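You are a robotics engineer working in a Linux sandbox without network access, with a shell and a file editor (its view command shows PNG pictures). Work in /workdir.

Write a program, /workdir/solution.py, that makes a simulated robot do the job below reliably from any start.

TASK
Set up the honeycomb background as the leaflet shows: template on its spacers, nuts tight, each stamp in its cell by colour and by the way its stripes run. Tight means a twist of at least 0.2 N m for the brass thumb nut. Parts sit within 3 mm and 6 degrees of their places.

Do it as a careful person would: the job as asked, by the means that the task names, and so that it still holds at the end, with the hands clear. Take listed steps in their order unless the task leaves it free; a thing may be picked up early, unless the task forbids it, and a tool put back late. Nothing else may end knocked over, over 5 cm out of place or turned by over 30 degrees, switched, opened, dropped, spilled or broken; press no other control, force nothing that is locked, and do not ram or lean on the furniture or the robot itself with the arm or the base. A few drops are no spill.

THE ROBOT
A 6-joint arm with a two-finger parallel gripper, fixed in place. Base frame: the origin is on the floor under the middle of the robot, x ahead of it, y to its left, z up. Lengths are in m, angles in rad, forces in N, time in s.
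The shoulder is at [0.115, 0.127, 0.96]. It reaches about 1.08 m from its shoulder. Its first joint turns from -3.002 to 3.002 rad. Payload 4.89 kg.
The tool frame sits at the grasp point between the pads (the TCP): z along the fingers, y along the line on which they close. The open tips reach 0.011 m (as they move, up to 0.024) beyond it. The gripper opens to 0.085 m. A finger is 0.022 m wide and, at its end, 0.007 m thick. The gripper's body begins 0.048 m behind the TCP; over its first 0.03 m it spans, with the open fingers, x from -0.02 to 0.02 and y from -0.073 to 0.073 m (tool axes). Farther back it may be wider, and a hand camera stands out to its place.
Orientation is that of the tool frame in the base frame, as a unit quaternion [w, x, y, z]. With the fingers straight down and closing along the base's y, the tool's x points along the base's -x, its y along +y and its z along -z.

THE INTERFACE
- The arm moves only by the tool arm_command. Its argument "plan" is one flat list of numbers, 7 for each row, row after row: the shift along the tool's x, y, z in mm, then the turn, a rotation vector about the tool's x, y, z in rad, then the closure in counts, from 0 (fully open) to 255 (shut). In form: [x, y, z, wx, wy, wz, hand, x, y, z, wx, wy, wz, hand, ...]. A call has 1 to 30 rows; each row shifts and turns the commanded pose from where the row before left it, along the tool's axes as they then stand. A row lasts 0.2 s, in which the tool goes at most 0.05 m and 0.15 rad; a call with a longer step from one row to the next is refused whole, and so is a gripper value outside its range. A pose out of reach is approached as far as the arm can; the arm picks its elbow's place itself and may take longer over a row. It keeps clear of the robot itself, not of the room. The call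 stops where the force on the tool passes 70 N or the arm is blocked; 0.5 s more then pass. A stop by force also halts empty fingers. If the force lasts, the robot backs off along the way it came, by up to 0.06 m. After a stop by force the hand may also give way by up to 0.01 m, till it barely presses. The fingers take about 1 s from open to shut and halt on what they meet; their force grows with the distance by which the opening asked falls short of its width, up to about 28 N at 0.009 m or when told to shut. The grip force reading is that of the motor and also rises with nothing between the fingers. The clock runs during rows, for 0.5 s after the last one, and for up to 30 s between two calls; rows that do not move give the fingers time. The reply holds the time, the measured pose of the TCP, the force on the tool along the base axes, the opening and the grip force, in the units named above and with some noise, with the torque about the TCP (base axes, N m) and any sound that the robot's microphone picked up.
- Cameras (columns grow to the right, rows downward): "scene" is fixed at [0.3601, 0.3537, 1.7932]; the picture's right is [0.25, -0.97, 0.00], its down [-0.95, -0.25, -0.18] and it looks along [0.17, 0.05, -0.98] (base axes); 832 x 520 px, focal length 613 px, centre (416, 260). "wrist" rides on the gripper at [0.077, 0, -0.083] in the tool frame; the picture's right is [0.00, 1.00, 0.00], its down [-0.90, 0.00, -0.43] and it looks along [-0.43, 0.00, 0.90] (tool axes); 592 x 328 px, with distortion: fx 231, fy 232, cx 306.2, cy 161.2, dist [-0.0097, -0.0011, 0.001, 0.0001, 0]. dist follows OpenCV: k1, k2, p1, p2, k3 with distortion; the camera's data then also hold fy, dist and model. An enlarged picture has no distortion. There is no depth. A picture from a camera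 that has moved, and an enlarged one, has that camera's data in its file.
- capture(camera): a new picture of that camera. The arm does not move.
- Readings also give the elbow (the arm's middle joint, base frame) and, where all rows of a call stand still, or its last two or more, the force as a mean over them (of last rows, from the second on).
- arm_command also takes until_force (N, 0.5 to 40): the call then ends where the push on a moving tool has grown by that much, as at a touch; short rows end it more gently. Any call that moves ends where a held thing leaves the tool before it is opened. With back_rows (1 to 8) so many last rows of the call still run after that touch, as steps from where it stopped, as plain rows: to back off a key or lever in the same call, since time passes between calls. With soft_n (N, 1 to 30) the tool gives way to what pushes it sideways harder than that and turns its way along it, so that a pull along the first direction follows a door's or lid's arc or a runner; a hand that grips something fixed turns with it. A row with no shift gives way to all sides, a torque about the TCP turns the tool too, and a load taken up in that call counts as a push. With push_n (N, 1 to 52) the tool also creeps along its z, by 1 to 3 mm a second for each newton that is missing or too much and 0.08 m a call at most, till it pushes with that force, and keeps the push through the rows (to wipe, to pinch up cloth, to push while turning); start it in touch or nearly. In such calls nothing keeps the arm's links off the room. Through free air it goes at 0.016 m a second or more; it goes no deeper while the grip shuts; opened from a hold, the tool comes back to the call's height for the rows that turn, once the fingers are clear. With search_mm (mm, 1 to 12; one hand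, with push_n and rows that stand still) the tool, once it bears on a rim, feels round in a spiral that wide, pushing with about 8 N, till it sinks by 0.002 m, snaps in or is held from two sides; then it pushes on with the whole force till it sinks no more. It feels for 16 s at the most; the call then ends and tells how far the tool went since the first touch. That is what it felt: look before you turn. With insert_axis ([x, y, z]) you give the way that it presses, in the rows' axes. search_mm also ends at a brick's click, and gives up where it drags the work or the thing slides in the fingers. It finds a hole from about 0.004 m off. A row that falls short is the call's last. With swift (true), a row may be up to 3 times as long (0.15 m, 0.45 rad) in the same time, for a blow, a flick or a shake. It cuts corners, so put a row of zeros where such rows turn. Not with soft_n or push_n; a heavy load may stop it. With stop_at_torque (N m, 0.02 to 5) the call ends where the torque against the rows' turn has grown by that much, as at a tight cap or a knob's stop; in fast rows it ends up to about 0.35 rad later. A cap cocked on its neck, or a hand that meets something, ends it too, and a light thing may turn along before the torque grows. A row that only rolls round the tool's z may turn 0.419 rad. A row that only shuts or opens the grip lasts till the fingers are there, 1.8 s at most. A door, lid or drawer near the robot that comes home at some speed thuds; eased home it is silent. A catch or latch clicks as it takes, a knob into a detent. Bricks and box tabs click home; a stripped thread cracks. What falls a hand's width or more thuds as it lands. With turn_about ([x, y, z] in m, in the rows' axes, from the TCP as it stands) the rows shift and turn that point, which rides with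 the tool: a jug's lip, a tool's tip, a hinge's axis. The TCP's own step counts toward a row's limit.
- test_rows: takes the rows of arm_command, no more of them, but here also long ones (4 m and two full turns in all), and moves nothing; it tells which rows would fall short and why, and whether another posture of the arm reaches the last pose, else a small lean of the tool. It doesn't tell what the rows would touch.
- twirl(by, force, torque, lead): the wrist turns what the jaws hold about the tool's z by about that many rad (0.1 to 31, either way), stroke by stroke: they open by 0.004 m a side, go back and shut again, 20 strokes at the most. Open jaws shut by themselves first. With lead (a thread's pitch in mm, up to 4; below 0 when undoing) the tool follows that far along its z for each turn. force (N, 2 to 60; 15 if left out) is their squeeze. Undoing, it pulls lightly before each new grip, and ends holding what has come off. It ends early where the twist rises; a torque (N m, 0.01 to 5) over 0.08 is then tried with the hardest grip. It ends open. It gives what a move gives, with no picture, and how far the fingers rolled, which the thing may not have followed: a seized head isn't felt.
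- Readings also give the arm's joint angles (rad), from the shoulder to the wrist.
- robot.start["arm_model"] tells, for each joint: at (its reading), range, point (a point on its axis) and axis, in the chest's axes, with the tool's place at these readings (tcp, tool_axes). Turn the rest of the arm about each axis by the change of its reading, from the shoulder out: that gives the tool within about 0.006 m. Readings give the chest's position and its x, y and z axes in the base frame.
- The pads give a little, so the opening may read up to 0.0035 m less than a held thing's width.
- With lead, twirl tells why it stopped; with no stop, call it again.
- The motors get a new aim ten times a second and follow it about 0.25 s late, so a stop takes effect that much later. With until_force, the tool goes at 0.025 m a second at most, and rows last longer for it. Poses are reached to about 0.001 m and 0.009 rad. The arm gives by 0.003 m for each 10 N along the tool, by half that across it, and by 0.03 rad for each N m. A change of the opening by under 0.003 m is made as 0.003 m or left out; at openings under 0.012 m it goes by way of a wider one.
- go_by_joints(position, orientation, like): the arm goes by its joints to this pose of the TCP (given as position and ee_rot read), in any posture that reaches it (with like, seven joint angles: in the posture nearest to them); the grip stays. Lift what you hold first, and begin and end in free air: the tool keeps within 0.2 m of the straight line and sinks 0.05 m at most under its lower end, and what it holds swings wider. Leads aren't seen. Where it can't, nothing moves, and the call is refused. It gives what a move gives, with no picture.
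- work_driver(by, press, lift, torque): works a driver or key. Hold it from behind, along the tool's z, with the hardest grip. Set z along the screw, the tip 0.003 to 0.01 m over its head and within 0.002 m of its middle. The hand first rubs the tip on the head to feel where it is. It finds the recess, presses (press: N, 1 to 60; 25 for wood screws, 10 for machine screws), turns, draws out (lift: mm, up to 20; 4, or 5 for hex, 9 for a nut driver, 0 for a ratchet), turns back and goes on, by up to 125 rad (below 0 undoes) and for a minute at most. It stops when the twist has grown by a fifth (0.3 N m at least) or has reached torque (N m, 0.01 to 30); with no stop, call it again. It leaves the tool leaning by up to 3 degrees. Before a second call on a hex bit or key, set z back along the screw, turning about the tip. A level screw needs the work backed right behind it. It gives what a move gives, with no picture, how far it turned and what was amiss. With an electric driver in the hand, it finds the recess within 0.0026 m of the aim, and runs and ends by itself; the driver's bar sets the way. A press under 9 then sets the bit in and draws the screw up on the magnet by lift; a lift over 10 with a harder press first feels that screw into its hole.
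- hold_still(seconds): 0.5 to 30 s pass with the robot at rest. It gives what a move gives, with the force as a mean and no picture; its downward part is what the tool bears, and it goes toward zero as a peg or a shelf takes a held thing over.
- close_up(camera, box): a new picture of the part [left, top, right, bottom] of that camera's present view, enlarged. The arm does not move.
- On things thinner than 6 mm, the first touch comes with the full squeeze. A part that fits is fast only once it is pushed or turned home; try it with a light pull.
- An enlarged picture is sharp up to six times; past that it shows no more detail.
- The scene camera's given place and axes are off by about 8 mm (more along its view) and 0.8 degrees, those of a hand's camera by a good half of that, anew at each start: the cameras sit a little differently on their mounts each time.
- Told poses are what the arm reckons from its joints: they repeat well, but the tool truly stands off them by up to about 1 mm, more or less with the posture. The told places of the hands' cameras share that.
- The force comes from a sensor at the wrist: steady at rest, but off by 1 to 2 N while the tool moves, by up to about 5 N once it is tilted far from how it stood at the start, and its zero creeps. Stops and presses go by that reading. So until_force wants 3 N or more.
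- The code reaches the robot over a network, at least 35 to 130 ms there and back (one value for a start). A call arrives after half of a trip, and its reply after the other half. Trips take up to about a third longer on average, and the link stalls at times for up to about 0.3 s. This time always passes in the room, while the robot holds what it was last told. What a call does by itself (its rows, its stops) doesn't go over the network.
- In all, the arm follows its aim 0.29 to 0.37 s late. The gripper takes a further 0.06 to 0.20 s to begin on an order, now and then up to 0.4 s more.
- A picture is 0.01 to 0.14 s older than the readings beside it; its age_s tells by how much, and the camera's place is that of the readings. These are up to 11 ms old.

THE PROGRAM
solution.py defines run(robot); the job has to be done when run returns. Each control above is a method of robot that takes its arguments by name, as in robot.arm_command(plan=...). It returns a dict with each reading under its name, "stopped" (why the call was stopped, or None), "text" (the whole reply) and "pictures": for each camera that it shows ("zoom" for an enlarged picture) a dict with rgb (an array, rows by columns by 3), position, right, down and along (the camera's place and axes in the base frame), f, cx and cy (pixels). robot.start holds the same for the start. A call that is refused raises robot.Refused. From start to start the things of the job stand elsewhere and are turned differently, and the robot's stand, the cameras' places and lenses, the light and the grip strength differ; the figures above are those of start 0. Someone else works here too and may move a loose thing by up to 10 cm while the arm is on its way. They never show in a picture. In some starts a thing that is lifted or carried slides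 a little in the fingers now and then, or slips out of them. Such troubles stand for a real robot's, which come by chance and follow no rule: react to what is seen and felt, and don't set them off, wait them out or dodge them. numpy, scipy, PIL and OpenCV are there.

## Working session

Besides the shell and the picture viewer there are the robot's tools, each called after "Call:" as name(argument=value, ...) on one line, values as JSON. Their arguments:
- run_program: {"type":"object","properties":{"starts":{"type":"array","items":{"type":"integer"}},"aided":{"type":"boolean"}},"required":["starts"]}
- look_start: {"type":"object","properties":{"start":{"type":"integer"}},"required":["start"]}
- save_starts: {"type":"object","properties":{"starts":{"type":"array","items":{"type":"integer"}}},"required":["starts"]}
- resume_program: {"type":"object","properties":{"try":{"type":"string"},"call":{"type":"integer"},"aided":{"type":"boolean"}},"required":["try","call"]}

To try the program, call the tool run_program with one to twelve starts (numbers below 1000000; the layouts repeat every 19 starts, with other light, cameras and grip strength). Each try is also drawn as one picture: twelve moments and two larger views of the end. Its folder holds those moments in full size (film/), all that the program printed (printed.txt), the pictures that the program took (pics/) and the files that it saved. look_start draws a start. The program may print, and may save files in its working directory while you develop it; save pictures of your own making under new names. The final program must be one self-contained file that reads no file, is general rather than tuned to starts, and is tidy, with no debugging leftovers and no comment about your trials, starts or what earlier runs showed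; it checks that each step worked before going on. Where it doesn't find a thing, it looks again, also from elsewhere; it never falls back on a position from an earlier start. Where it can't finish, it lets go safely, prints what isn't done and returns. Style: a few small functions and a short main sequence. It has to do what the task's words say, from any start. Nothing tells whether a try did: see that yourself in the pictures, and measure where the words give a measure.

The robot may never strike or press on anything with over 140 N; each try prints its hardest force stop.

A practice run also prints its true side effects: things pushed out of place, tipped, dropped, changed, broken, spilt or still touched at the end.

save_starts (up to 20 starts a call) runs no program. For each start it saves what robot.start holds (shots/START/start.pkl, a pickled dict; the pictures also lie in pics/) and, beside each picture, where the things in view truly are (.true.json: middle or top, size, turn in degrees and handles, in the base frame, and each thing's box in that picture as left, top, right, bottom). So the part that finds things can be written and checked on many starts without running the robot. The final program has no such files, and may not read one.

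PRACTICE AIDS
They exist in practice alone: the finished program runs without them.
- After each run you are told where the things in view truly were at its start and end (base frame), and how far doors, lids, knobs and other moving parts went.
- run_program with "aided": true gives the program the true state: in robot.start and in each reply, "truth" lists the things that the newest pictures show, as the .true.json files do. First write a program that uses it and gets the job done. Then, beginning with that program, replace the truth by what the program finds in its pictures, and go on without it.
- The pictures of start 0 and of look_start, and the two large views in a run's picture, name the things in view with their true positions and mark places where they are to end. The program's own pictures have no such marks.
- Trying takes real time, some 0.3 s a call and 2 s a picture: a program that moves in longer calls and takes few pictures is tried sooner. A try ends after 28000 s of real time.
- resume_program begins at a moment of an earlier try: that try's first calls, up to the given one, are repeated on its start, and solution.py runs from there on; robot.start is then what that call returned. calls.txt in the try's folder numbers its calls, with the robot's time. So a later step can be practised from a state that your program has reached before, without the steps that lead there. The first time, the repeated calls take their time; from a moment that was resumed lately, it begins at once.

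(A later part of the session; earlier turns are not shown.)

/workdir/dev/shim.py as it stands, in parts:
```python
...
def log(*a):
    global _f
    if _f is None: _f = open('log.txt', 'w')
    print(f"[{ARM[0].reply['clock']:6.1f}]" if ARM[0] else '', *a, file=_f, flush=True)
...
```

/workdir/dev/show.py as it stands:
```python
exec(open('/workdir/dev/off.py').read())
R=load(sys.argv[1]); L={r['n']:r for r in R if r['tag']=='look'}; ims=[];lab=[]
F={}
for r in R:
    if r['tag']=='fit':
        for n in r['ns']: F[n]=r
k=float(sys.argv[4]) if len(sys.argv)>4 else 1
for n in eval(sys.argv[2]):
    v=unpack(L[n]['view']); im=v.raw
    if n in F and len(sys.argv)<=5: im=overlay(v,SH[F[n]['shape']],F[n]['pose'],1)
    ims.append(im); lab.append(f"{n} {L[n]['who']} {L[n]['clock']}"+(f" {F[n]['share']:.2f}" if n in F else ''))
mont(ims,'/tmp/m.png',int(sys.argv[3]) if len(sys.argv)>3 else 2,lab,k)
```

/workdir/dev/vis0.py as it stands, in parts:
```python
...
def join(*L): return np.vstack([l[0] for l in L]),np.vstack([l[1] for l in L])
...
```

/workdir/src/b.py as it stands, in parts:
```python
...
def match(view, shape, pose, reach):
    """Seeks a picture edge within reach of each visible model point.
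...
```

Call:
run_program(starts=[190,191,194,196,198,199,201,202,203,204,206,208], aided=true)

```text
start 190: the program ran to its end; ended at 1310 s after 780 calls; force stops 0; side effects: none; picture: runs/020_start190/film.png
truly, at the start (base frame, m): honeycomb template middle [0.382, 0.686, 0.761], turned -45.0 degrees; white spacer middle [0.223, 0.612, 0.754], turned 73.0 degrees; white spacer middle [0.233, 0.545, 0.754], turned 137.0 degrees; gold hexagon stamp middle [0.697, 0.357, 0.774], turned -40.0 degrees; copper hexagon stamp middle [0.746, 0.407, 0.774], turned -54.0 degrees; striped hexagon stamp middle [0.7, 0.255, 0.774], turned -45.0 degrees; copper hexagon stamp middle [0.75, 0.304, 0.774], turned -33.0 degrees; gold hexagon stamp middle [0.799, 0.354, 0.774], turned -49.0 degrees; gold hexagon stamp middle [0.753, 0.202, 0.774], turned -40.0 degrees; copper hexagon stamp middle [0.814, 0.233, 0.774], turned -39.0 degrees; striped hexagon stamp middle [0.852, 0.301, 0.774], turned -45.0 degrees; copper hexagon stamp middle [0.606, 0.204, 0.774], turned 53.0 degrees; gold hexagon stamp middle [0.647, 0.308, 0.774], turned -49.0 degrees; brass thumb nut middle [0.355, 0.571, 0.757], turned 96.0 degrees; brass thumb nut middle [0.355, 0.393, 0.753], turned 126.0 degrees; green project board middle [0.537, 0.467, 0.748], turned -45.0 degrees
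truly, at the end (base frame, m): honeycomb template middle [0.569, 0.499, 0.774], turned -45.0 degrees; gold hexagon stamp middle [0.611, 0.287, 0.766], turned -38.0 degrees; copper hexagon stamp middle [0.594, 0.523, 0.785], turned -45.0 degrees; gold hexagon stamp middle [0.584, 0.484, 0.785], turned -45.0 degrees; copper hexagon stamp middle [0.612, 0.456, 0.785], turned -45.0 degrees; striped hexagon stamp middle [0.622, 0.495, 0.785], turned 15.0 degrees; copper hexagon stamp middle [0.568, 0.306, 0.766], turned 28.0 degrees; brass thumb nut middle [0.64, 0.428, 0.793], turned 83.0 degrees; green project board middle [0.537, 0.467, 0.748], turned -45.0 degrees; stamp platform middle [0.569, 0.499, 0.77], turned -45.0 degrees; honeycomb leaflet middle [0.775, 0.709, 0.873], turned -50.0 degrees
Not done: stamps (dev time limit).

start 191: the program ran to its end; ended at 1304 s after 607 calls; force stops 0; side effects: none; picture: runs/020_start191/film.png
truly, at the start (base frame, m): honeycomb template middle [0.346, 0.792, 0.761], turned -45.0 degrees; white spacer middle [0.13, 0.714, 0.754], turned -99.0 degrees; white spacer middle [0.198, 0.646, 0.754], turned 71.0 degrees; gold hexagon stamp middle [0.661, 0.463, 0.774], turned -40.0 degrees; copper hexagon stamp middle [0.711, 0.513, 0.774], turned -54.0 degrees; striped hexagon stamp middle [0.631, 0.337, 0.774], turned -150.0 degrees; copper hexagon stamp middle [0.73, 0.411, 0.774], turned 122.0 degrees; gold hexagon stamp middle [0.764, 0.46, 0.774], turned -49.0 degrees; gold hexagon stamp middle [0.762, 0.213, 0.765], turned 91.0 degrees; copper hexagon stamp middle [0.767, 0.357, 0.774], turned -54.0 degrees; striped hexagon stamp middle [0.83, 0.39, 0.774], turned -66.0 degrees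; copper hexagon stamp middle [0.545, 0.381, 0.774], turned -54.0 degrees; gold hexagon stamp middle [0.612, 0.414, 0.774], turned -49.0 degrees; brass thumb nut middle [0.274, 0.612, 0.757], turned 165.0 degrees; brass thumb nut middle [0.363, 0.513, 0.757], turned -162.0 degrees; green project board middle [0.502, 0.573, 0.748], turned -45.0 degrees
truly, at the end (base frame, m): honeycomb template middle [0.534, 0.605, 0.774], turned -45.0 degrees; gold hexagon stamp middle [0.661, 0.463, 0.774], turned -40.0 degrees; copper hexagon stamp middle [0.711, 0.513, 0.774], turned -54.0 degrees; striped hexagon stamp middle [0.631, 0.337, 0.774], turned -150.0 degrees; copper hexagon stamp middle [0.73, 0.411, 0.774], turned 122.0 degrees; gold hexagon stamp middle [0.764, 0.46, 0.774], turned -49.0 degrees; gold hexagon stamp middle [0.762, 0.213, 0.765], turned 91.0 degrees; copper hexagon stamp middle [0.767, 0.357, 0.774], turned -54.0 degrees; striped hexagon stamp middle [0.83, 0.39, 0.774], turned -66.0 degrees; copper hexagon stamp middle [0.558, 0.63, 0.785], turned -45.0 degrees; gold hexagon stamp middle [0.531, 0.658, 0.785], turned -45.0 degrees; brass thumb nut middle [0.605, 0.534, 0.793], turned 29.0 degrees; brass thumb nut middle [0.463, 0.675, 0.793], turned -167.0 degrees; green project board middle [0.502, 0.573, 0.748], turned -45.0 degrees; stamp platform middle [0.534, 0.605, 0.77], turned -45.0 degrees; honeycomb leaflet middle [0.757, 0.774, 0.873], turned -50.0 degrees
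Not done: stamps (dev time limit).

start 194: the program ran to its end; ended at 1009 s after 667 calls; force stops 0; side effects: none; picture: runs/020_start194/film.png
truly, at the start (base frame, m): honeycomb template middle [0.382, 0.686, 0.761], turned -45.0 degrees; white spacer middle [0.261, 0.619, 0.754], turned -101.0 degrees; white spacer middle [0.247, 0.549, 0.754], turned -4.0 degrees; gold hexagon stamp middle [0.697, 0.357, 0.774], turned -40.0 degrees; copper hexagon stamp middle [0.74, 0.444, 0.774], turned 125.0 degrees; striped hexagon stamp middle [0.7, 0.255, 0.774], turned -45.0 degrees; copper hexagon stamp middle [0.75, 0.304, 0.774], turned -33.0 degrees; gold hexagon stamp middle [0.799, 0.354, 0.774], turned -49.0 degrees; gold hexagon stamp middle [0.872, 0.179, 0.765], turned 20.0 degrees; copper hexagon stamp middle [0.803, 0.251, 0.774], turned -54.0 degrees; striped hexagon stamp middle [0.852, 0.301, 0.774], turned -45.0 degrees; copper hexagon stamp middle [0.631, 0.224, 0.774], turned -18.0 degrees; gold hexagon stamp middle [0.647, 0.308, 0.774], turned -49.0 degrees; brass thumb nut middle [0.281, 0.478, 0.752], turned 14.0 degrees; brass thumb nut middle [0.385, 0.46, 0.757], turned -118.0 degrees; green project board middle [0.537, 0.467, 0.748], turned -45.0 degrees
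truly, at the end (base frame, m): honeycomb template middle [0.569, 0.498, 0.774], turned -45.0 degrees; gold hexagon stamp middle [0.583, 0.483, 0.785], turned -45.0 degrees; copper hexagon stamp middle [0.527, 0.541, 0.785], turned 135.0 degrees; striped hexagon stamp middle [0.622, 0.495, 0.785], turned 15.0 degrees; copper hexagon stamp middle [0.544, 0.474, 0.785], turned -107.0 degrees; gold hexagon stamp middle [0.555, 0.513, 0.785], turned -47.0 degrees; gold hexagon stamp middle [0.573, 0.445, 0.785], turned 14.0 degrees; copper hexagon stamp middle [0.612, 0.456, 0.785], turned -45.0 degrees; striped hexagon stamp middle [0.517, 0.502, 0.785], turned -44.0 degrees; copper hexagon stamp middle [0.594, 0.523, 0.785], turned 15.0 degrees; gold hexagon stamp middle [0.565, 0.551, 0.785], turned -45.0 degrees; brass thumb nut middle [0.64, 0.428, 0.793], turned 20.0 degrees; brass thumb nut middle [0.499, 0.569, 0.793], turned -102.0 degrees; stamp platform middle [0.569, 0.499, 0.77], turned -45.0 degrees; green project board middle [0.537, 0.467, 0.748], turned -45.0 degrees; honeycomb leaflet middle [0.759, 0.726, 0.873], turned -58.0 degrees

start 196: the program ran to its end; ended at 1303 s after 846 calls; force stops 0; side effects: none; picture: runs/020_start196/film.png
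truly, at the start (base frame, m): honeycomb template middle [0.346, 0.721, 0.761], turned -45.0 degrees; white spacer middle [0.177, 0.651, 0.754], turned 7.0 degrees; white spacer middle [0.194, 0.581, 0.754], turned -123.0 degrees; gold hexagon stamp middle [0.661, 0.392, 0.774], turned -40.0 degrees; copper hexagon stamp middle [0.728, 0.444, 0.774], turned 27.0 degrees; striped hexagon stamp middle [0.654, 0.278, 0.774], turned 164.0 degrees; copper hexagon stamp middle [0.714, 0.339, 0.774], turned -33.0 degrees; gold hexagon stamp middle [0.764, 0.389, 0.774], turned -49.0 degrees; gold hexagon stamp middle [0.791, 0.21, 0.769], turned -93.0 degrees; copper hexagon stamp middle [0.767, 0.286, 0.774], turned -54.0 degrees; striped hexagon stamp middle [0.817, 0.336, 0.774], turned -45.0 degrees; copper hexagon stamp middle [0.508, 0.276, 0.774], turned 115.0 degrees; gold hexagon stamp middle [0.622, 0.335, 0.774], turned 27.0 degrees; brass thumb nut middle [0.322, 0.526, 0.757], turned 40.0 degrees; brass thumb nut middle [0.402, 0.432, 0.757], turned 59.0 degrees; green project board middle [0.502, 0.502, 0.748], turned -45.0 degrees
truly, at the end (base frame, m): honeycomb template middle [0.533, 0.534, 0.774], turned -45.0 degrees; gold hexagon stamp middle [0.548, 0.52, 0.785], turned -106.0 degrees; copper hexagon stamp middle [0.558, 0.558, 0.785], turned 16.0 degrees; striped hexagon stamp middle [0.48, 0.538, 0.785], turned 135.0 degrees; copper hexagon stamp middle [0.509, 0.509, 0.785], turned -44.0 degrees; gold hexagon stamp middle [0.519, 0.548, 0.785], turned -45.0 degrees; gold hexagon stamp middle [0.537, 0.481, 0.785], turned -46.0 degrees; copper hexagon stamp middle [0.491, 0.576, 0.785], turned -46.0 degrees; striped hexagon stamp middle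 [0.586, 0.53, 0.785], turned 15.0 degrees; copper hexagon stamp middle [0.576, 0.492, 0.785], turned 135.0 degrees; gold hexagon stamp middle [0.53, 0.587, 0.785], turned 15.0 degrees; brass thumb nut middle [0.605, 0.463, 0.793], turned 30.0 degrees; brass thumb nut middle [0.463, 0.605, 0.793], turned 55.0 degrees; stamp platform middle [0.534, 0.534, 0.77], turned -45.0 degrees; green project board middle [0.502, 0.502, 0.748], turned -45.0 degrees; honeycomb leaflet middle [0.778, 0.66, 0.873], turned -38.0 degrees
Not done: stamps (dev time limit).

start 198: the program ran to its end; ended at 1305 s after 738 calls; force stops 0; side effects: none; picture: runs/020_start198/film.png
truly, at the start (base frame, m): honeycomb template middle [0.311, 0.827, 0.761], turned -45.0 degrees; white spacer middle [0.138, 0.801, 0.754], turned 153.0 degrees; white spacer middle [0.194, 0.698, 0.754], turned 69.0 degrees; gold hexagon stamp middle [0.626, 0.499, 0.774], turned -40.0 degrees; copper hexagon stamp middle [0.697, 0.551, 0.774], turned 99.0 degrees; striped hexagon stamp middle [0.612, 0.378, 0.774], turned 102.0 degrees; copper hexagon stamp middle [0.665, 0.43, 0.774], turned -136.0 degrees; gold hexagon stamp middle [0.728, 0.495, 0.774], turned -49.0 degrees; gold hexagon stamp middle [0.785, 0.295, 0.765], turned -129.0 degrees; copper hexagon stamp middle [0.732, 0.392, 0.774], turned -54.0 degrees; striped hexagon stamp middle [0.781, 0.442, 0.774], turned -45.0 degrees; copper hexagon stamp middle [0.472, 0.38, 0.774], turned -4.0 degrees; gold hexagon stamp middle [0.552, 0.469, 0.774], turned -132.0 degrees; brass thumb nut middle [0.213, 0.607, 0.753], turned -52.0 degrees; brass thumb nut middle [0.301, 0.655, 0.757], turned 91.0 degrees
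truly, at the end (base frame, m): honeycomb template middle [0.499, 0.64, 0.774], turned -45.0 degrees; white spacer middle [0.569, 0.569, 0.765], turned 152.0 degrees; gold hexagon stamp middle [0.485, 0.654, 0.785], turned -45.0 degrees; copper hexagon stamp middle [0.524, 0.665, 0.785], turned 75.0 degrees; striped hexagon stamp middle [0.552, 0.636, 0.785], turned 15.0 degrees; copper hexagon stamp middle [0.475, 0.616, 0.785], turned -47.0 degrees; gold hexagon stamp middle [0.513, 0.626, 0.785], turned -45.0 degrees; gold hexagon stamp middle [0.638, 0.382, 0.774], turned -29.0 degrees; copper hexagon stamp middle [0.542, 0.598, 0.785], turned -44.0 degrees; striped hexagon stamp middle [0.447, 0.644, 0.785], turned -45.0 degrees; copper hexagon stamp middle [0.457, 0.683, 0.785], turned 15.0 degrees; gold hexagon stamp middle [0.496, 0.693, 0.785], turned -165.0 degrees; brass thumb nut middle [0.569, 0.569, 0.793], turned -91.0 degrees; brass thumb nut middle [0.428, 0.711, 0.793], turned 83.0 degrees; stamp platform middle [0.499, 0.64, 0.77], turned -45.0 degrees; green project board middle [0.467, 0.608, 0.748], turned -45.0 degrees
Not done: stamps (dev time limit).

start 199: the program ran to its end; ended at 939 s after 564 calls; force stops 0; side effects: none; picture: runs/020_start199/film.png
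truly, at the start (base frame, m): honeycomb template middle [0.311, 0.827, 0.761], turned -45.0 degrees; white spacer middle [0.093, 0.761, 0.754], turned 0.0 degrees; white spacer middle [0.216, 0.725, 0.754], turned -45.0 degrees; gold hexagon stamp middle [0.626, 0.499, 0.774], turned -40.0 degrees; copper hexagon stamp middle [0.659, 0.571, 0.774], turned 102.0 degrees; striped hexagon stamp middle [0.629, 0.396, 0.774], turned -45.0 degrees; copper hexagon stamp middle [0.679, 0.445, 0.774], turned -33.0 degrees; gold hexagon stamp middle [0.728, 0.495, 0.774], turned -49.0 degrees; gold hexagon stamp middle [0.701, 0.26, 0.769], turned 6.0 degrees; copper hexagon stamp middle [0.732, 0.392, 0.774], turned -54.0 degrees; striped hexagon stamp middle [0.781, 0.442, 0.774], turned -45.0 degrees; copper hexagon stamp middle [0.466, 0.418, 0.774], turned 13.0 degrees; gold hexagon stamp middle [0.576, 0.449, 0.774], turned -49.0 degrees; brass thumb nut middle [0.182, 0.661, 0.757], turned -132.0 degrees; brass thumb nut middle [0.267, 0.657, 0.757], turned -152.0 degrees; green project board middle [0.467, 0.608, 0.748], turned -45.0 degrees
truly, at the end (base frame, m): honeycomb template middle [0.499, 0.64, 0.774], turned -45.0 degrees; gold hexagon stamp middle [0.485, 0.654, 0.785], turned -46.0 degrees; copper hexagon stamp middle [0.475, 0.615, 0.785], turned -106.0 degrees; striped hexagon stamp middle [0.551, 0.636, 0.785], turned 15.0 degrees; copper hexagon stamp middle [0.457, 0.682, 0.785], turned -45.0 degrees; gold hexagon stamp middle [0.513, 0.626, 0.785], turned -45.0 degrees; gold hexagon stamp middle [0.503, 0.587, 0.785], turned 74.0 degrees; copper hexagon stamp middle [0.523, 0.664, 0.785], turned -45.0 degrees; striped hexagon stamp middle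 [0.446, 0.644, 0.785], turned -45.0 degrees; copper hexagon stamp middle [0.541, 0.598, 0.785], turned 15.0 degrees; gold hexagon stamp middle [0.495, 0.692, 0.785], turned -45.0 degrees; brass thumb nut middle [0.569, 0.569, 0.793], turned -144.0 degrees; brass thumb nut middle [0.428, 0.711, 0.793], turned -152.0 degrees; stamp platform middle [0.499, 0.64, 0.77], turned -45.0 degrees; green project board middle [0.467, 0.608, 0.748], turned -45.0 degrees; honeycomb leaflet middle [0.693, 0.814, 0.873], turned -44.0 degrees

start 201: the program ran to its end; ended at 840 s after 546 calls; force stops 0; side effects: none; picture: runs/020_start201/film.png
truly, at the start (base frame, m): honeycomb template middle [0.417, 0.651, 0.761], turned -45.0 degrees; white spacer middle [0.258, 0.61, 0.754], turned 1.0 degrees; white spacer middle [0.273, 0.522, 0.754], turned -77.0 degrees; gold hexagon stamp middle [0.74, 0.354, 0.774], turned -150.0 degrees; copper hexagon stamp middle [0.785, 0.396, 0.774], turned -14.0 degrees; striped hexagon stamp middle [0.729, 0.19, 0.774], turned -86.0 degrees; copper hexagon stamp middle [0.785, 0.269, 0.774], turned -33.0 degrees; gold hexagon stamp middle [0.834, 0.318, 0.774], turned -49.0 degrees; gold hexagon stamp middle [0.848, 0.125, 0.769], turned -94.0 degrees; copper hexagon stamp middle [0.853, 0.216, 0.774], turned -36.0 degrees; striped hexagon stamp middle [0.887, 0.265, 0.774], turned -45.0 degrees; copper hexagon stamp middle [0.642, 0.154, 0.774], turned -52.0 degrees; gold hexagon stamp middle [0.682, 0.272, 0.774], turned -49.0 degrees; brass thumb nut middle [0.323, 0.429, 0.749], turned -117.0 degrees; brass thumb nut middle [0.379, 0.371, 0.748], turned 141.0 degrees; green project board middle [0.573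, 0.431, 0.748], turned -45.0 degrees
truly, at the end (base frame, m): honeycomb template middle [0.604, 0.463, 0.774], turned -45.0 degrees; gold hexagon stamp middle [0.619, 0.449, 0.785], turned -165.0 degrees; copper hexagon stamp middle [0.647, 0.421, 0.785], turned 14.0 degrees; striped hexagon stamp middle [0.657, 0.46, 0.785], turned -165.0 degrees; copper hexagon stamp middle [0.562, 0.506, 0.785], turned -45.0 degrees; gold hexagon stamp middle [0.59, 0.477, 0.785], turned -45.0 degrees; gold hexagon stamp middle [0.609, 0.411, 0.785], turned -45.0 degrees; copper hexagon stamp middle [0.629, 0.488, 0.785], turned -45.0 degrees; striped hexagon stamp middle [0.552, 0.467, 0.785], turned -45.0 degrees; copper hexagon stamp middle [0.58, 0.439, 0.785], turned -45.0 degrees; gold hexagon stamp middle [0.6, 0.516, 0.785], turned -45.0 degrees; brass thumb nut middle [0.534, 0.534, 0.793], turned -138.0 degrees; brass thumb nut middle [0.675, 0.393, 0.793], turned 138.0 degrees; stamp platform middle [0.605, 0.463, 0.77], turned -45.0 degrees; green project board middle [0.573, 0.431, 0.748], turned -45.0 degrees; honeycomb leaflet middle [0.833, 0.676, 0.873], turned -43.0 degrees

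start 202: the program ran to its end; ended at 923 s after 609 calls; force stops 0; side effects: none; picture: runs/020_start202/film.png
truly, at the start (base frame, m): honeycomb template middle [0.488, 0.792, 0.761], turned -45.0 degrees; white spacer middle [0.308, 0.688, 0.754], turned -9.0 degrees; white spacer middle [0.371, 0.617, 0.754], turned 27.0 degrees; gold hexagon stamp middle [0.803, 0.463, 0.774], turned -40.0 degrees; copper hexagon stamp middle [0.852, 0.513, 0.774], turned -54.0 degrees; striped hexagon stamp middle [0.831, 0.353, 0.774], turned 149.0 degrees; copper hexagon stamp middle [0.856, 0.41, 0.774], turned -33.0 degrees; gold hexagon stamp middle [0.905, 0.46, 0.774], turned -49.0 degrees; gold hexagon stamp middle [0.921, 0.244, 0.765], turned -156.0 degrees; copper hexagon stamp middle [0.893, 0.333, 0.774], turned 27.0 degrees; striped hexagon stamp middle [0.948, 0.402, 0.774], turned 29.0 degrees; copper hexagon stamp middle [0.65, 0.309, 0.769], turned -119.0 degrees; gold hexagon stamp middle [0.753, 0.414, 0.774], turned -49.0 degrees; brass thumb nut middle [0.43, 0.621, 0.757], turned 50.0 degrees; brass thumb nut middle [0.478, 0.494, 0.752], turned -69.0 degrees
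truly, at the end (base frame, m): honeycomb template middle [0.675, 0.604, 0.774], turned -45.0 degrees; gold hexagon stamp middle [0.672, 0.656, 0.785], turned -45.0 degrees; copper hexagon stamp middle [0.7, 0.628, 0.785], turned -45.0 degrees; striped hexagon stamp middle [0.729, 0.6, 0.785], turned 14.0 degrees; copper hexagon stamp middle [0.633, 0.647, 0.785], turned 75.0 degrees; gold hexagon stamp middle [0.69, 0.589, 0.785], turned -45.0 degrees; gold hexagon stamp middle [0.679, 0.551, 0.785], turned -165.0 degrees; copper hexagon stamp middle [0.651, 0.579, 0.785], turned 14.0 degrees; striped hexagon stamp middle [0.622, 0.607, 0.785], turned 135.0 degrees; copper hexagon stamp middle [0.718, 0.561, 0.785], turned -106.0 degrees; gold hexagon stamp middle [0.661, 0.618, 0.785], turned -46.0 degrees; brass thumb nut middle [0.746, 0.534, 0.793], turned 54.0 degrees; brass thumb nut middle [0.605, 0.675, 0.793], turned -152.0 degrees; stamp platform middle [0.675, 0.605, 0.77], turned -45.0 degrees; green project board middle [0.643, 0.573, 0.748], turned -45.0 degrees; honeycomb leaflet middle [0.859, 0.827, 0.873], turned -58.0 degrees

start 203: the program ran to its end; ended at 1314 s after 668 calls; force stops 0; side effects: none; picture: runs/020_start203/film.png
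truly, at the start (base frame, m): honeycomb template middle [0.382, 0.827, 0.761], turned -45.0 degrees; white spacer middle [0.175, 0.72, 0.749], turned -44.0 degrees; white spacer middle [0.233, 0.664, 0.745], turned 101.0 degrees; gold hexagon stamp middle [0.679, 0.513, 0.774], turned 177.0 degrees; copper hexagon stamp middle [0.735, 0.578, 0.774], turned -174.0 degrees; striped hexagon stamp middle [0.7, 0.396, 0.774], turned -45.0 degrees; copper hexagon stamp middle [0.75, 0.445, 0.774], turned -33.0 degrees; gold hexagon stamp middle [0.799, 0.495, 0.774], turned -49.0 degrees; gold hexagon stamp middle [0.733, 0.304, 0.774], turned 172.0 degrees; copper hexagon stamp middle [0.803, 0.392, 0.774], turned -54.0 degrees; striped hexagon stamp middle [0.852, 0.442, 0.774], turned -45.0 degrees; copper hexagon stamp middle [0.547, 0.371, 0.774], turned 55.0 degrees; gold hexagon stamp middle [0.651, 0.436, 0.774], turned 131.0 degrees; brass thumb nut middle [0.31, 0.694, 0.757], turned 85.0 degrees; brass thumb nut middle [0.29, 0.601, 0.753], turned -41.0 degrees
truly, at the end (base frame, m): honeycomb template middle [0.569, 0.64, 0.774], turned -45.0 degrees; white spacer middle [0.64, 0.57, 0.765], turned -131.0 degrees; gold hexagon stamp middle [0.452, 0.548, 0.774], turned 167.0 degrees; copper hexagon stamp middle [0.735, 0.578, 0.774], turned -174.0 degrees; striped hexagon stamp middle [0.7, 0.396, 0.774], turned -45.0 degrees; copper hexagon stamp middle [0.594, 0.664, 0.785], turned -45.0 degrees; gold hexagon stamp middle [0.799, 0.495, 0.774], turned -49.0 degrees; gold hexagon stamp middle [0.733, 0.304, 0.774], turned 172.0 degrees; copper hexagon stamp middle [0.431, 0.658, 0.771], turned 156.0 degrees; striped hexagon stamp middle [0.622,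 0.636, 0.785], turned 15.0 degrees; copper hexagon stamp middle [0.527, 0.682, 0.785], turned 15.0 degrees; gold hexagon stamp middle [0.565, 0.692, 0.785], turned 135.0 degrees; brass thumb nut middle [0.498, 0.71, 0.793], turned 80.0 degrees; brass thumb nut middle [0.64, 0.569, 0.793], turned -97.0 degrees; green project board middle [0.537, 0.608, 0.748], turned -45.0 degrees; stamp platform middle [0.569, 0.64, 0.77], turned -45.0 degrees
Not done: stamps (dev time limit).

start 204: the program ran to its end; ended at 1304 s after 802 calls; force stops 0; side effects: none; picture: runs/020_start204/film.png
truly, at the start (base frame, m): honeycomb template middle [0.382, 0.827, 0.761], turned -45.0 degrees; white spacer middle [0.212, 0.783, 0.754], turned 82.0 degrees; white spacer middle [0.215, 0.704, 0.754], turned -119.0 degrees; gold hexagon stamp middle [0.697, 0.499, 0.774], turned -40.0 degrees; copper hexagon stamp middle [0.731, 0.581, 0.774], turned -59.0 degrees; striped hexagon stamp middle [0.663, 0.394, 0.774], turned -38.0 degrees; copper hexagon stamp middle [0.75, 0.445, 0.774], turned -33.0 degrees; gold hexagon stamp middle [0.799, 0.495, 0.774], turned -49.0 degrees; gold hexagon stamp middle [0.767, 0.29, 0.774], turned -37.0 degrees; copper hexagon stamp middle [0.804, 0.405, 0.774], turned 152.0 degrees; striped hexagon stamp middle [0.852, 0.442, 0.774], turned -45.0 degrees; copper hexagon stamp middle [0.565, 0.325, 0.77], turned 72.0 degrees; gold hexagon stamp middle [0.647, 0.449, 0.774], turned -49.0 degrees; brass thumb nut middle [0.302, 0.63, 0.757], turned -105.0 degrees; brass thumb nut middle [0.419, 0.553, 0.757], turned -143.0 degrees
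truly, at the end (base frame, m): honeycomb template middle [0.57, 0.64, 0.774], turned -45.0 degrees; gold hexagon stamp middle [0.444, 0.618, 0.765], turned 153.0 degrees; copper hexagon stamp middle [0.545, 0.615, 0.785], turned 15.0 degrees; striped hexagon stamp middle [0.622, 0.636, 0.785], turned 15.0 degrees; copper hexagon stamp middle [0.527, 0.683, 0.785], turned -45.0 degrees; gold hexagon stamp middle [0.555, 0.654, 0.785], turned -44.0 degrees; gold hexagon stamp middle [0.583, 0.625, 0.785], turned -44.0 degrees; copper hexagon stamp middle [0.612, 0.598, 0.785], turned 134.0 degrees; striped hexagon stamp middle [0.516, 0.644, 0.785], turned -45.0 degrees; copper hexagon stamp middle [0.594, 0.665, 0.785], turned 76.0 degrees; gold hexagon stamp middle [0.566, 0.693, 0.785], turned -44.0 degrees; brass thumb nut middle [0.498, 0.711, 0.793], turned -83.0 degrees; brass thumb nut middle [0.64, 0.569, 0.793], turned -151.0 degrees; green project board middle [0.537, 0.608, 0.748], turned -45.0 degrees; stamp platform middle [0.569, 0.64, 0.77], turned -45.0 degrees; honeycomb leaflet middle [0.761, 0.848, 0.873], turned -51.0 degrees
Not done: stamps (dev time limit).

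start 206: the program ran to its end; ended at 1022 s after 609 calls; force stops 0; side effects: none; picture: runs/020_start206/film.png
truly, at the start (base frame, m): honeycomb template middle [0.311, 0.757, 0.761], turned -45.0 degrees; white spacer middle [0.126, 0.741, 0.754], turned -128.0 degrees; white spacer middle [0.165, 0.7, 0.754], turned 26.0 degrees; gold hexagon stamp middle [0.614, 0.44, 0.774], turned 157.0 degrees; copper hexagon stamp middle [0.675, 0.477, 0.774], turned -54.0 degrees; striped hexagon stamp middle [0.616, 0.322, 0.774], turned 65.0 degrees; copper hexagon stamp middle [0.679, 0.375, 0.774], turned -33.0 degrees; gold hexagon stamp middle [0.728, 0.424, 0.774], turned -49.0 degrees; gold hexagon stamp middle [0.829, 0.26, 0.765], turned 4.0 degrees; copper hexagon stamp middle [0.732, 0.322, 0.774], turned -54.0 degrees; striped hexagon stamp middle [0.781, 0.384, 0.774], turned 176.0 degrees; copper hexagon stamp middle [0.525, 0.257, 0.774], turned -122.0 degrees; gold hexagon stamp middle [0.576, 0.378, 0.774], turned -49.0 degrees; brass thumb nut middle [0.269, 0.583, 0.757], turned 177.0 degrees; brass thumb nut middle [0.311, 0.559, 0.757], turned -45.0 degrees; green project board middle [0.467, 0.537, 0.748], turned -45.0 degrees
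truly, at the end (base frame, m): honeycomb template middle [0.499, 0.569, 0.774], turned -45.0 degrees; white spacer middle [0.569, 0.499, 0.765], turned -114.0 degrees; gold hexagon stamp middle [0.495, 0.622, 0.785], turned 135.0 degrees; copper hexagon stamp middle [0.524, 0.594, 0.785], turned -45.0 degrees; striped hexagon stamp middle [0.552, 0.565, 0.785], turned 15.0 degrees; copper hexagon stamp middle [0.456, 0.612, 0.785], turned -46.0 degrees; gold hexagon stamp middle [0.484, 0.583, 0.785], turned -45.0 degrees; gold hexagon stamp middle [0.502, 0.517, 0.785], turned 15.0 degrees; copper hexagon stamp middle [0.541, 0.527, 0.785], turned -46.0 degrees; striped hexagon stamp middle [0.446, 0.573, 0.785], turned 135.0 degrees; copper hexagon stamp middle [0.475, 0.545, 0.785], turned -105.0 degrees; gold hexagon stamp middle [0.513, 0.555, 0.785], turned -45.0 degrees; brass thumb nut middle [0.569, 0.498, 0.793], turned -154.0 degrees; brass thumb nut middle [0.428, 0.64, 0.793], turned -67.0 degrees; stamp platform middle [0.498, 0.569, 0.77], turned -45.0 degrees; green project board middle [0.467, 0.537, 0.748], turned -45.0 degrees

start 208: the program ran to its end; ended at 950 s after 559 calls; force stops 0; side effects: none; picture: runs/020_start208/film.png
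truly, at the start (base frame, m): honeycomb template middle [0.346, 0.792, 0.761], turned -45.0 degrees; white spacer middle [0.172, 0.75, 0.754], turned 170.0 degrees; white spacer middle [0.194, 0.67, 0.754], turned -100.0 degrees; gold hexagon stamp middle [0.631, 0.47, 0.774], turned 73.0 degrees; copper hexagon stamp middle [0.711, 0.513, 0.774], turned -54.0 degrees; striped hexagon stamp middle [0.665, 0.361, 0.774], turned -45.0 degrees; copper hexagon stamp middle [0.712, 0.421, 0.774], turned -1.0 degrees; gold hexagon stamp middle [0.764, 0.46, 0.774], turned -49.0 degrees; gold hexagon stamp middle [0.706, 0.269, 0.774], turned -154.0 degrees; copper hexagon stamp middle [0.767, 0.357, 0.774], turned -54.0 degrees; striped hexagon stamp middle [0.817, 0.407, 0.774], turned -45.0 degrees; copper hexagon stamp middle [0.581, 0.332, 0.774], turned -150.0 degrees; gold hexagon stamp middle [0.554, 0.409, 0.774], turned 138.0 degrees; brass thumb nut middle [0.26, 0.603, 0.757], turned -129.0 degrees; brass thumb nut middle [0.313, 0.556, 0.757], turned 178.0 degrees; green project board middle [0.502, 0.573, 0.748], turned -45.0 degrees
truly, at the end (base frame, m): honeycomb template middle [0.534, 0.605, 0.774], turned -45.0 degrees; gold hexagon stamp middle [0.531, 0.657, 0.785], turned 75.0 degrees; copper hexagon stamp middle [0.577, 0.562, 0.785], turned -45.0 degrees; striped hexagon stamp middle [0.587, 0.601, 0.785], turned 15.0 degrees; copper hexagon stamp middle [0.492, 0.647, 0.785], turned 15.0 degrees; gold hexagon stamp middle [0.521, 0.619, 0.785], turned -45.0 degrees; gold hexagon stamp middle [0.537, 0.552, 0.785], turned -164.0 degrees; copper hexagon stamp middle [0.51, 0.58, 0.785], turned -46.0 degrees; striped hexagon stamp middle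 [0.482, 0.609, 0.785], turned -45.0 degrees; copper hexagon stamp middle [0.559, 0.629, 0.785], turned -165.0 degrees; gold hexagon stamp middle [0.548, 0.59, 0.785], turned 135.0 degrees; brass thumb nut middle [0.605, 0.534, 0.793], turned -99.0 degrees; brass thumb nut middle [0.463, 0.675, 0.793], turned -177.0 degrees; stamp platform middle [0.534, 0.605, 0.77], turned -45.0 degrees; green project board middle [0.502, 0.573, 0.748], turned -45.0 degrees; honeycomb leaflet middle [0.71, 0.798, 0.873], turned -47.0 degrees
```

```bash
cd /workdir; cat > dev/summ.py <<'EOF'
import sys,re,glob,collections
# per run: the installs that took long, with counts of the events
for d in sorted(glob.glob(f'/workdir/runs/{sys.argv[1]}*')):
    t=open(d+'/log.txt').read(); parts=re.split(r'(?=\[ *[\d.]+\] install >)',t)[1:]; out=[]
    end=float(re.findall(r'\[ *([\d.]+)\]',t)[-1]); T=[float(re.match(r'\[ *([\d.]+)',p)[1]) for p in parts]+[end]
    lim=float(sys.argv[2]) if len(sys.argv)>2 else 100
    for i,p in enumerate(parts):
        dur=T[i+1]-T[i]; name=re.search(r'===== (\w+ \w+)',p)[1]
        if dur>lim+(200 if 'twirl' in p else 0):
            ev={k:len(re.findall(v,p)) for k,v in dict(drop='DROP',slip='MISSED in carry',pg='MISSED in plan',pick='MISSED in pick',grip='MISSED in measure',noinsp='inspect False',surv='survey',setd='set_down >',low='lower False',unseat='seated False').items()}
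            ev['slip']-=ev['drop']
            out.append(f"   {T[i]:.0f}+{dur:.0f} {name}: "+' '.join(f'{k}{v}' for k,v in ev.items() if v))
    print(d.split('/')[-1],f'end {end:.0f} drops',t.count('DROP'),'slips',t.count('MISSED in carry')-t.count('DROP'),'parts',len(parts)); print('\n'.join(out)) if out else 0
EOF
python dev/summ.py 020 125
```

```text
020_start190 end 1310 drops 9 slips 0 parts 14
   842+154 teal stamp: drop1 surv14 setd1
   996+314 copper stamp: pick9 noinsp2 surv22
020_start191 end 1304 drops 3 slips 0 parts 8
   150+170 pink template: surv4 unseat3
   374+804 gold thumb: drop1 pick3 noinsp23 surv29 setd2 unseat1
020_start194 end 1009 drops 4 slips 0 parts 15
   762+194 copper stamp: pick4 surv20 setd1
020_start196 end 1303 drops 7 slips 0 parts 15
   889+370 copper stamp: drop1 pick7 surv43 setd1
020_start198 end 1306 drops 7 slips 0 parts 15
   518+227 teal stamp: drop1 noinsp5 surv9
   831+128 gold stamp: drop1 surv8 setd1
   1070+155 copper stamp: pick2 surv8 setd1
020_start199 end 939 drops 4 slips 0 parts 15
020_start201 end 840 drops 5 slips 0 parts 15
020_start202 end 923 drops 7 slips 0 parts 15
020_start203 end 1314 drops 5 slips 0 parts 10
   26+209 white spacer: pg9 surv12 setd2
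   667+573 copper stamp: drop1 pick7 noinsp12 surv20 unseat1
020_start204 end 1304 drops 4 slips 0 parts 15
   682+280 copper stamp: drop1 pick2 noinsp2 surv19 setd2
   961+342 gold stamp: pick8 surv60
020_start206 end 1022 drops 6 slips 0 parts 15
   714+194 teal stamp: noinsp4 surv7
020_start208 end 950 drops 5 slips 0 parts 15
   626+244 teal stamp: drop1 noinsp5 surv6
```

```bash
cd /workdir && cat > dev/win.sh <<'EOF'
#!/bin/bash
# log window: run t0 t1 [exclude-regex]
awk -v a=$2 -v b=$3 '{s=$0; gsub(/^\[ */,"",s); t=s+0; if (t>=a && t<=b) print}' /workdir/runs/$1/log.txt | grep -v "   inspect True\|MISSED in insert\|set_down >\|${4:-zzzz}" | sed -e 's/  */ /g; s/\[ /[/g; s/stopped in row/row/; s/the force on the tool changed.*//; s/best_pose/bp/; s/plan_grasp/pg/' | cut -c1-${5:-135}
EOF
chmod +x dev/win.sh; dev/win.sh 020_start190 996 1110; echo; dev/win.sh 020_start194 762 860 survey; echo; dev/win.sh 020_start196 889 1030 survey; echo; dev/win.sh 020_start204 961 1060 survey
```

```text
[999.5] survey 187 x 0 spin 0 0.8@(125,-137)
[1002.2] survey 188 x -0.14 spin 0 1.4@(111,-137)
[1005.8] survey 189 x 0.14 spin 0 1.3@(124,-135) 4.4@(160,-132) 5.0@(152,-156)
[1008.5] survey 190 x 0 spin 0 0.8@(125,-136)
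[1012.3] bp [191, 192] 0.66 at [158.5 -144.9 7.3] tilt 89.1
[1012.3] pg tool [115.8 -132.2 21.1] [310. -231. 1840.] held [-37.6 0. 27.6] lean 70
[1022.6] fit pick [193] 0.22 off [0. -1.1 0.8 -22.2 -17.2 -1.9] at [157.9 -144.2 6.4]
[1022.6] MISSED in pick line 770 w 0.0853
[1029.5] survey 194 x 0.14 spin 0 1.1@(124,-135) 4.7@(152,-156)
[1032.2] survey 195 x 0.28 spin 0 0.9@(160,-144) 1.5@(125,-134)
[1036.3] bp [196, 197] 0.68 at [158.7 -144.6 6.3] tilt 89.0
[1036.3] pg tool [116. -132.1 20.2] [308. -230. 1838.] held [-37.6 0. 27.6] lean 70
[1050.3] fit pick [198] 0.24 off [-0.4 -0.2 1. 8.1 -22.2 8.3] at [157.8 -144.2 6.7]
[1050.3] MISSED in pick line 770 w 0.0853
[1056.9] survey 199 x 0.14 spin 0 1.1@(124,-135) 4.7@(151,-158)
[1059.7] survey 200 x 0.28 spin 0 0.9@(160,-144) 1.5@(125,-134)
[1063.7] bp [201, 202] 0.48 at [133.1 -137.2 7.3] tilt 88.4
[1063.7] inspect False
[1094.6] survey 203 x 0 spin 0 0.6@(125,-136) 4.7@(159,-101)
[1098.4] bp [204, 205] 0.65 at [158.6 -144.6 6.9] tilt 89.0
[1098.4] pg tool [115.9 -132. 20.8] [307. -230. 1838.] held [-37.6 0. 27.6] lean 70
[1107.9] fit pick [206] 0.2 off [0.3 0.1 0.9 6.5 -17.1 1.9] at [157.7 -144.4 6.6]
[1107.9] MISSED in pick line 770 w 0.0853

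[762.4] fit seated [151, 152] 0.72 off [0. 0.4 -0.2 5.5 3.2 15.6] at [-40. -34.7 -0.2]
[762.4] seated True
[762.4] install > ===== copper stamp [-0. -35.2 0. ]
[798.1] bp [162, 163] 0.59 at [70.9 -128.9 6.4] tilt 89.8
[798.1] pg tool [57.3 -171.5 19.7] [54. -342. 308.] held [-37.6 0. 27.6] lean 70
[807.9] fit pick [164] 0.32 off [0. 0.3 0.1 1.1 9.3 8.2] at [71.2 -129.1 6.4]
[807.9] MISSED in pick line 770 w 0.0851
[828.4] bp [169, 170] 0.57 at [70.9 -129.1 6.8] tilt 89.7
[828.4] pg tool [57.3 -171.7 20.1] [53. -341. 307.] held [-37.6 0. 27.6] lean 70
[838.1] fit pick [171] 0.33 off [0.7 0.1 -0.3 2.2 11.6 4.2] at [71. -128.9 6.1]
[838.1] MISSED in pick line 770 w 0.0851
[850.3] bp [174, 175] 0.59 at [71. -128.8 6. ] tilt 89.8
[850.3] pg tool [57.3 -171.3 19.3] [54. -343. 308.] held [-37.6 0. 27.6] lean 70
[859.1] fit pick [176] 0.32 off [-0.3 -0. 0.1 1.3 8.9 6.4] at [71. -128.8 6.4]
[859.1] MISSED in pick line 770 w 0.0851

[899.4] bp [173, 174] 0.81 at [264.9 -9.8 -10.9] tilt 0.3
[899.4] pg tool [265. -10. 43.1] [-3. -5. -50.] held [0. 0. 54.] lean 0
[903.7] fit pick [175] 0.86 off [-0.2 0. -0.5 1.5 0.6 -3.6] at [265. -9.6 -11.3]
[909.9] pick w 0.0147 err [-0.1 0.3 -0.1 0.7 -0.5 -6.3]
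[914.4] DROP at [93.6 -125. 47.5]
[917.1] MISSED in carry line 792 w 0.0
[940.2] bp [181, 182] 0.57 at [127.6 -123.7 7. ] tilt 89.1
[940.2] pg tool [83. -121.8 20.8] [268. -258. 1596.] held [-37.6 0. 27.6] lean 70
[951.6] fit pick [183] 0.35 off [0.8 -0.3 0.4 4.1 -13.5 -11.9] at [127.2 -123.4 6.2]
[951.6] MISSED in pick line 770 w 0.0848
[974.3] bp [189, 190] 0.59 at [127.4 -123.1 5.9] tilt 88.9
[974.3] pg tool [83. -121.3 19.9] [265. -254. 1595.] held [-37.6 0. 27.6] lean 70
[993.9] fit pick [191] 0.34 off [-0.1 -0.2 0. 6.8 0.2 1.9] at [127.4 -123. 6. ]
[993.9] MISSED in pick line 770 w 0.0848
[1016.9] bp [197, 198] 0.58 at [127.6 -123.3 6.3] tilt 89.0
[1016.9] pg tool [83.1 -121.4 20.2] [267. -256. 1596.] held [-37.6 0. 27.6] lean 70

[961.4] fit seated [172, 173] 0.71 off [-0.2 0.2 -0.4 0.4 9.6 0.1] at [0.5 -34.4 -0.4]
[961.4] seated True
[961.4] install > ===== gold stamp [40.4 -34.7 0. ]
[979.5] bp [178, 179] 0.58 at [-50.3 -97.6 13.2] tilt 107.7
[979.5] pg tool [-93.7 -111.6 17.7] [359. -493. 1223.] held [-36. 0. 28.5] lean 75
[989.9] fit pick [180] 0.15 off [0.2 0.1 -0.3 5.4 23.5 -3.5] at [-49.9 -97.6 13.1]
[989.9] MISSED in pick line 770 w 0.0853
[1021.3] bp [188, 189] 0.58 at [-50.1 -97.4 12.9] tilt 107.6
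[1021.3] pg tool [-93.5 -111.4 17.7] [357. -491. 1223.] held [-35.8 0. 28.7] lean 75
[1035.6] fit pick [190] 0.16 off [0. 0.2 -0.2 6.3 24.5 0.2] at [-49.8 -97.6 12.9]
[1035.6] MISSED in pick line 770 w 0.0853
```

```bash
cd /workdir && dev/win.sh 020_start191 150 320 "survey\|pg \|pick"; echo; dev/win.sh 020_start191 374 560 "survey\|pick w" | head -48; echo; dev/win.sh 020_start203 26 200 "survey\|fit pick" | head -34
```

```text
[150.2] fit seated [30, 31] 0.76 off [-0.4 -0.4 -0.3 18.7 -5.4 40.7] at [99.6 -0.4 -0.3]
[150.2] seated True
[150.2] install > ===== pink template [0. 0. 10.]
[160.9] bp [33, 34] 0.67 at [-264.7 -0.7 -1.9] tilt 0.4
[160.9] pg tool [-264.7 -0.8 19.1] [0. -7. 0.] held [0. -0. 20.9] lean 0
[177.5] bp [36] 0.74 at [0.1 -0.3 43.4] tilt 0.8 off [-0.5 0.5 -0.3 -10.7 -0.9 2.3]
[181.6] send 8 {'until_force': 5} at [-0.3 0.2 36. ] [-1. 13. 3.] F [-0.2, 0.3, 1.9] w 0.0059 row 8: 
[182.9] send 3 {'until_force': 7} at [-0.3 0.2 36. ] [-1. 13. 3.] F [0.0, 0.1, 1.8] w 0.0059 row 3: 
[184.2] send 3 {'until_force': 7} at [-0.3 0.2 36. ] [-1. 13. 3.] F [0.1, 0.3, 1.9] w 0.0059 row 3: 
[185.4] send 3 {'until_force': 7} at [-0.3 0.2 36. ] [-3. 12. 4.] F [0.2, 0.3, 1.9] w 0.0059 row 3: 
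[185.4] lower True foot [0.2 -0.6 4.8]
[192.0] fit seated [37, 38] 0.64 off [-0.1 -0.1 5. -17.5 40.3 -1.7] at [-0.1 -0.1 15. ]
[192.0] seated False
[199.7] bp [40, 41] 0.54 at [-0.2 -0.1 14.7] tilt 2.4
[199.7] pg tool [0.6 0.3 35.6] [-40. 15. 2.] held [-0. -0. 20.9] lean 0
[235.1] bp [43] 0.74 at [-0.2 -0.4 44.1] tilt 0.9 off [-0.1 0.3 1. -15.4 1.7 -0.8]
[239.1] send 8 {'until_force': 5} at [0.1 0.4 35.4] [-10. 13. 1.] F [0.2, 1.0, 1.5] w 0.0059 row 8: 
[240.3] send 3 {'until_force': 7} at [0.1 0.4 35.4] [-10. 13. 1.] F [0.4, 1.2, 1.6] w 0.0059 row 3: 
[241.5] send 3 {'until_force': 7} at [0.1 0.4 35.4] [-10. 13. 1.] F [0.3, 0.9, 1.5] w 0.0059 row 3: 
[242.8] send 3 {'until_force': 7} at [0.1 0.4 35.4] [-10. 13. 1.] F [0.0, 1.0, 1.6] w 0.0059 row 3: 
[242.8] lower True foot [0. -0.2 5.5]
[249.8] fit seated [44, 45] 0.58 off [-0.2 0.2 4.8 -15.5 40. -0.9] at [-0.2 0.2 14.8]
[249.8] seated False
[257.4] bp [47, 48] 0.67 at [-0.1 -0.1 14.9] tilt 2.4
[257.4] pg tool [0.7 0.3 35.9] [-39. 18. 2.] held [-0. -0. 20.9] lean 0
[270.8] bp [50] 0.74 at [0.5 0.3 42.4] tilt 0.9 off [-0.5 0.6 -0.4 -15.4 8.3 1.7]
[274.9] send 8 {'until_force': 5} at [-0.2 0.5 36.1] [-12. 12. 1.] F [0.1, 0.6, 1.7] w 0.0059 row 8: 
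[276.1] send 3 {'until_force': 7} at [-0.1 0.6 36.1] [-10. 13. 1.] F [0.1, 0.6, 1.6] w 0.0059 row 3: 
[277.4] send 3 {'until_force': 7} at [-0.1 0.6 36.1] [-10. 13. 1.] F [0.0, 0.7, 1.7] w 0.0059 row 3: 
[278.7] send 3 {'until_force': 7} at [-0.1 0.6 36.1] [-12. 12. 1.] F [0.1, 0.9, 2.1] w 0.0059 row 3: 
[278.7] lower True foot [0.1 -0.3 4.8]
[285.9] fit seated [51, 52] 0.54 off [-0.2 0.2 4.8 -11.2 40.5 -0.4] at [-0.2 0.2 14.8]
[285.9] seated False
[293.5] bp [54, 55] 0.69 at [-0.1 0.1 15. ] tilt 2.5
[293.5] pg tool [0.7 0.4 35.9] [-41. 16. 1.] held [-0. -0. 20.9] lean 0
[306.5] bp [57] 0.74 at [0.7 -0.4 41.5] tilt 1.2 off [-0.6 0.4 -1.7 -10.3 13.8 0.4]
[310.2] send 8 {'until_force': 5} at [-0.3 0.2 41.4] [-15. 5. -0.] F [0.7, 0.5, 1.5] w 0.0059 row 7: 
[311.4] send 4 {'until_force': 7} at [-0.3 0.2 41.4] [-15. 5. -0.] F [0.5, 0.7, 1.3] w 0.0059 row 3: 
[312.6] send 4 {'until_force': 7} at [-0.3 0.2 41.4] [-15. 5. -0.] F [0.7, 0.8, 1.4] w 0.0059 row 3: 
[313.8] send 4 {'until_force': 7} at [-0.3 0.2 41.4] [-15. 5. -0.] F [0.7, 0.8, 1.3] w 0.0059 row 3: 
[313.8] lower True foot [0. -0.3 8.8]

[374.0] fit seated [70, 71] 0.79 off [0.2 0.3 -1.1 20.1 -1.4 8.1] at [-99.8 0.3 24.9]
[374.0] seated True
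[374.0] install > ===== gold thumb nut [100. 0. 26.]
[383.0] bp [73, 74] 0.80 at [-188.8 -178.1 -10.9] tilt 0.7
[383.0] pg tool [-188.7 -178.4 17.5] [-4. -11. -120.] held [0. 0. 28.4] lean 0
[386.9] fit pick [75] 0.77 off [-0.8 -0.3 1. -6.7 10.2 18.1] at [-188.7 -179. -9.9]
[399.9] DROP at [100. -53.6 68.4]
[402.4] MISSED in carry line 792 w 0.0
[422.5] bp [80, 81] 0.56 at [101.9 -122.6 -16. ] tilt 1.3
[422.5] inspect False
[443.8] bp [82, 83] 0.32 at [263.8 42.6 17.1] tilt 89.4
[443.8] inspect False
[466.6] bp [84, 85] 0.29 at [189. -97.4 17.1] tilt 87.1
[466.6] inspect False
[495.0] bp [87, 88] 0.56 at [102.1 -122.9 5.4] tilt 179.3
[495.0] pg tool [88.7 -115.8 12.1] [550. 941. -979.] held [1.8 -0.1 16.4] lean 120
[517.3] fit pick [89] 0.12 off [1.1 0.5 -7. 172. 53.1 14. ] at [100.9 -123.1 12.4]
[517.3] MISSED in pick line 770 w 0.0848
[537.7] bp [94, 95] 0.57 at [2.3 -128.1 -16.4] tilt 1.4
[537.7] inspect False
[549.5] bp [96, 97] 0.32 at [264.3 42.1 17.9] tilt 89.7
[549.5] inspect False

[35.4] bp [13, 14] 0.91 at [-254.2 -220.4 -20. ] tilt 0.6
[35.4] MISSED in pg line 756 w 0.0852
[46.3] bp [16, 17] 0.87 at [-254.2 -220.4 -20.1] tilt 0.6
[46.3] MISSED in pg line 756 w 0.0852
[57.2] bp [19, 20] 0.92 at [-254.1 -220.3 -20.1] tilt 0.6
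[57.2] MISSED in pg line 756 w 0.0852
[68.3] bp [22, 23] 0.69 at [-254.3 -220.5 -19.9] tilt 0.7
[68.3] MISSED in pg line 756 w 0.0852
[79.2] bp [25, 26] 0.73 at [-254.2 -220.5 -19.8] tilt 0.7
[79.2] MISSED in pg line 756 w 0.0852
[90.1] bp [28, 29] 0.87 at [-254.3 -220.4 -19.9] tilt 0.5
[90.1] MISSED in pg line 756 w 0.0852
[101.0] bp [31, 32] 0.94 at [-254.1 -220.4 -19.8] tilt 0.6
[101.0] MISSED in pg line 756 w 0.0852
[112.1] bp [34, 35] 0.86 at [-254.2 -220.6 -19.5] tilt 0.6
[112.1] MISSED in pg line 756 w 0.0852
[123.0] bp [37, 38] 0.79 at [-254.2 -220.4 -19.8] tilt 0.7
[123.0] MISSED in pg line 756 w 0.0852
[134.2] bp [40, 41] 0.92 at [-254.2 -220.7 -19.1] tilt 0.6
[134.2] pg tool [-255.3 -231.1 7.7] [27. -533. 109.] held [-0.4 -0. 19.5] lean 150
[145.0] pick w 0.0184 err [-0.7 -0.7 0.5 1.4 7.1 4.8]
[154.1] send 5 {'until_force': 4} at [-294.9 -165.4 10.4] [901. 761. -1566.] F [0.3, -2.7, 2.8] w 0.0184 row 5: 
[157.2] set_down near [-278. -162. 0.]
[161.7] send 19 {} at [-307.4 -151.9 143.3] [643. 575. -1120.] F [0.6, -1.8, -0.2] w 0.0852 ['out of reach, approached as far as the ar
[168.1] bp [44, 45] 0.83 at [-268. -160.3 -1.8] tilt 90.0
[168.1] pg tool [-278.1 -162. 17.9] [183. -217. 1393.] held [-4.8 0. 21.6] lean 75
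[180.6] pick w 0.0184 err [-0.2 0.5 0.4 -2.5 -4.7 2.4]
[188.4] send 5 {'until_force': 4} at [-266.9 -149.7 11. ] [-391. 991. 675.] F [1.2, 0.7, -3.7] w 0.0184 row 5: 
[191.3] set_down near [-278. -162. 0.]
```

```bash
cd /workdir && dev/win.sh 020_start206 715 880 "zzz" | head -24; dev/win.sh 020_start191 24 125 "survey\|pick"; OMP_NUM_THREADS=1 python dev/show.py runs/020_start191 "[21,22,36,37,38,41]" 2
```

```text
[717.8] survey 142 x 0 spin 0 0.9@(-1,-86)
[721.9] survey 143 x 0.14 spin 0 0.9@(11,-85)
[726.5] survey 144 x -0.14 spin 0 0.4@(-56,-86)
[730.5] survey 145 x 0 spin 0 0.9@(-0,-86)
[737.1] bp [146, 147] 0.30 at [13.1 -127.6 36.8] tilt 129.4
[737.1] inspect False
[767.4] survey 148 x 0.14 spin 0 0.9@(9,-85)
[772.8] bp [149, 150] 0.43 at [22.1 -93.7 5. ] tilt 99.9
[772.8] inspect False
[804.2] survey 151 x -0.14 spin 0 0.4@(-54,-86)
[809.1] bp [152, 153] 0.35 at [-48.1 -97.9 20.6] tilt 103.1
[809.1] inspect False
[840.7] survey 154 x 0.28 spin 0 0.2@(64,-85) 0.5@(331,71)
[846.1] bp [155, 156] 0.30 at [45.8 -128.5 32.4] tilt 94.2
[846.1] inspect False
[876.5] bp [157, 158] 0.88 at [331.1 68.9 -11.3] tilt 0.3
[876.5] pg tool [331.2 68.6 42.6] [-2. -5. 116.] held [0. 0. 54.] lean 0
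[35.2] bp [13, 14] 0.91 at [-266.6 -208.3 -10.8] tilt 0.3
[35.2] pg tool [-266.8 -208.3 14.5] [5. -1. 87.] held [0. 0. 25.3] lean 0
[50.8] DROP at [-100. -53.6 65.3]
[53.2] MISSED in carry line 792 w 0.0
[64.8] bp [17, 18] 0.94 at [-98.9 -111.1 -10.8] tilt 0.3
[64.8] pg tool [-99. -111.3 14.5] [2. -6. -4.] held [0. 0. 25.3] lean 0
[80.1] bp [20] 0.72 at [-99.6 0.5 41.6] tilt 0.5 off [-0.2 0.8 -1.8 2.8 -6.7 -14.9]
[84.4] lower True foot [0.7 0.3 -0.3]
[91.4] fit seated [21, 22] 0.64 off [0.4 0.1 -0.3 24.7 8.6 27.5] at [-99.6 0.1 -0.3]
[91.4] seated True
[91.4] install > ===== white spacer [100. 0. 0.]
[98.9] bp [24, 25] 0.39 at [-124.5 -18.7 16. ] tilt 106.1
[98.9] inspect False
[118.2] bp [26, 27] 0.91 at [-362.6 -208.5 -10.9] tilt 0.2
[118.2] pg tool [-362.5 -208.6 14.4] [-1. -2. -58.] held [0. 0. 25.3] lean 0
```

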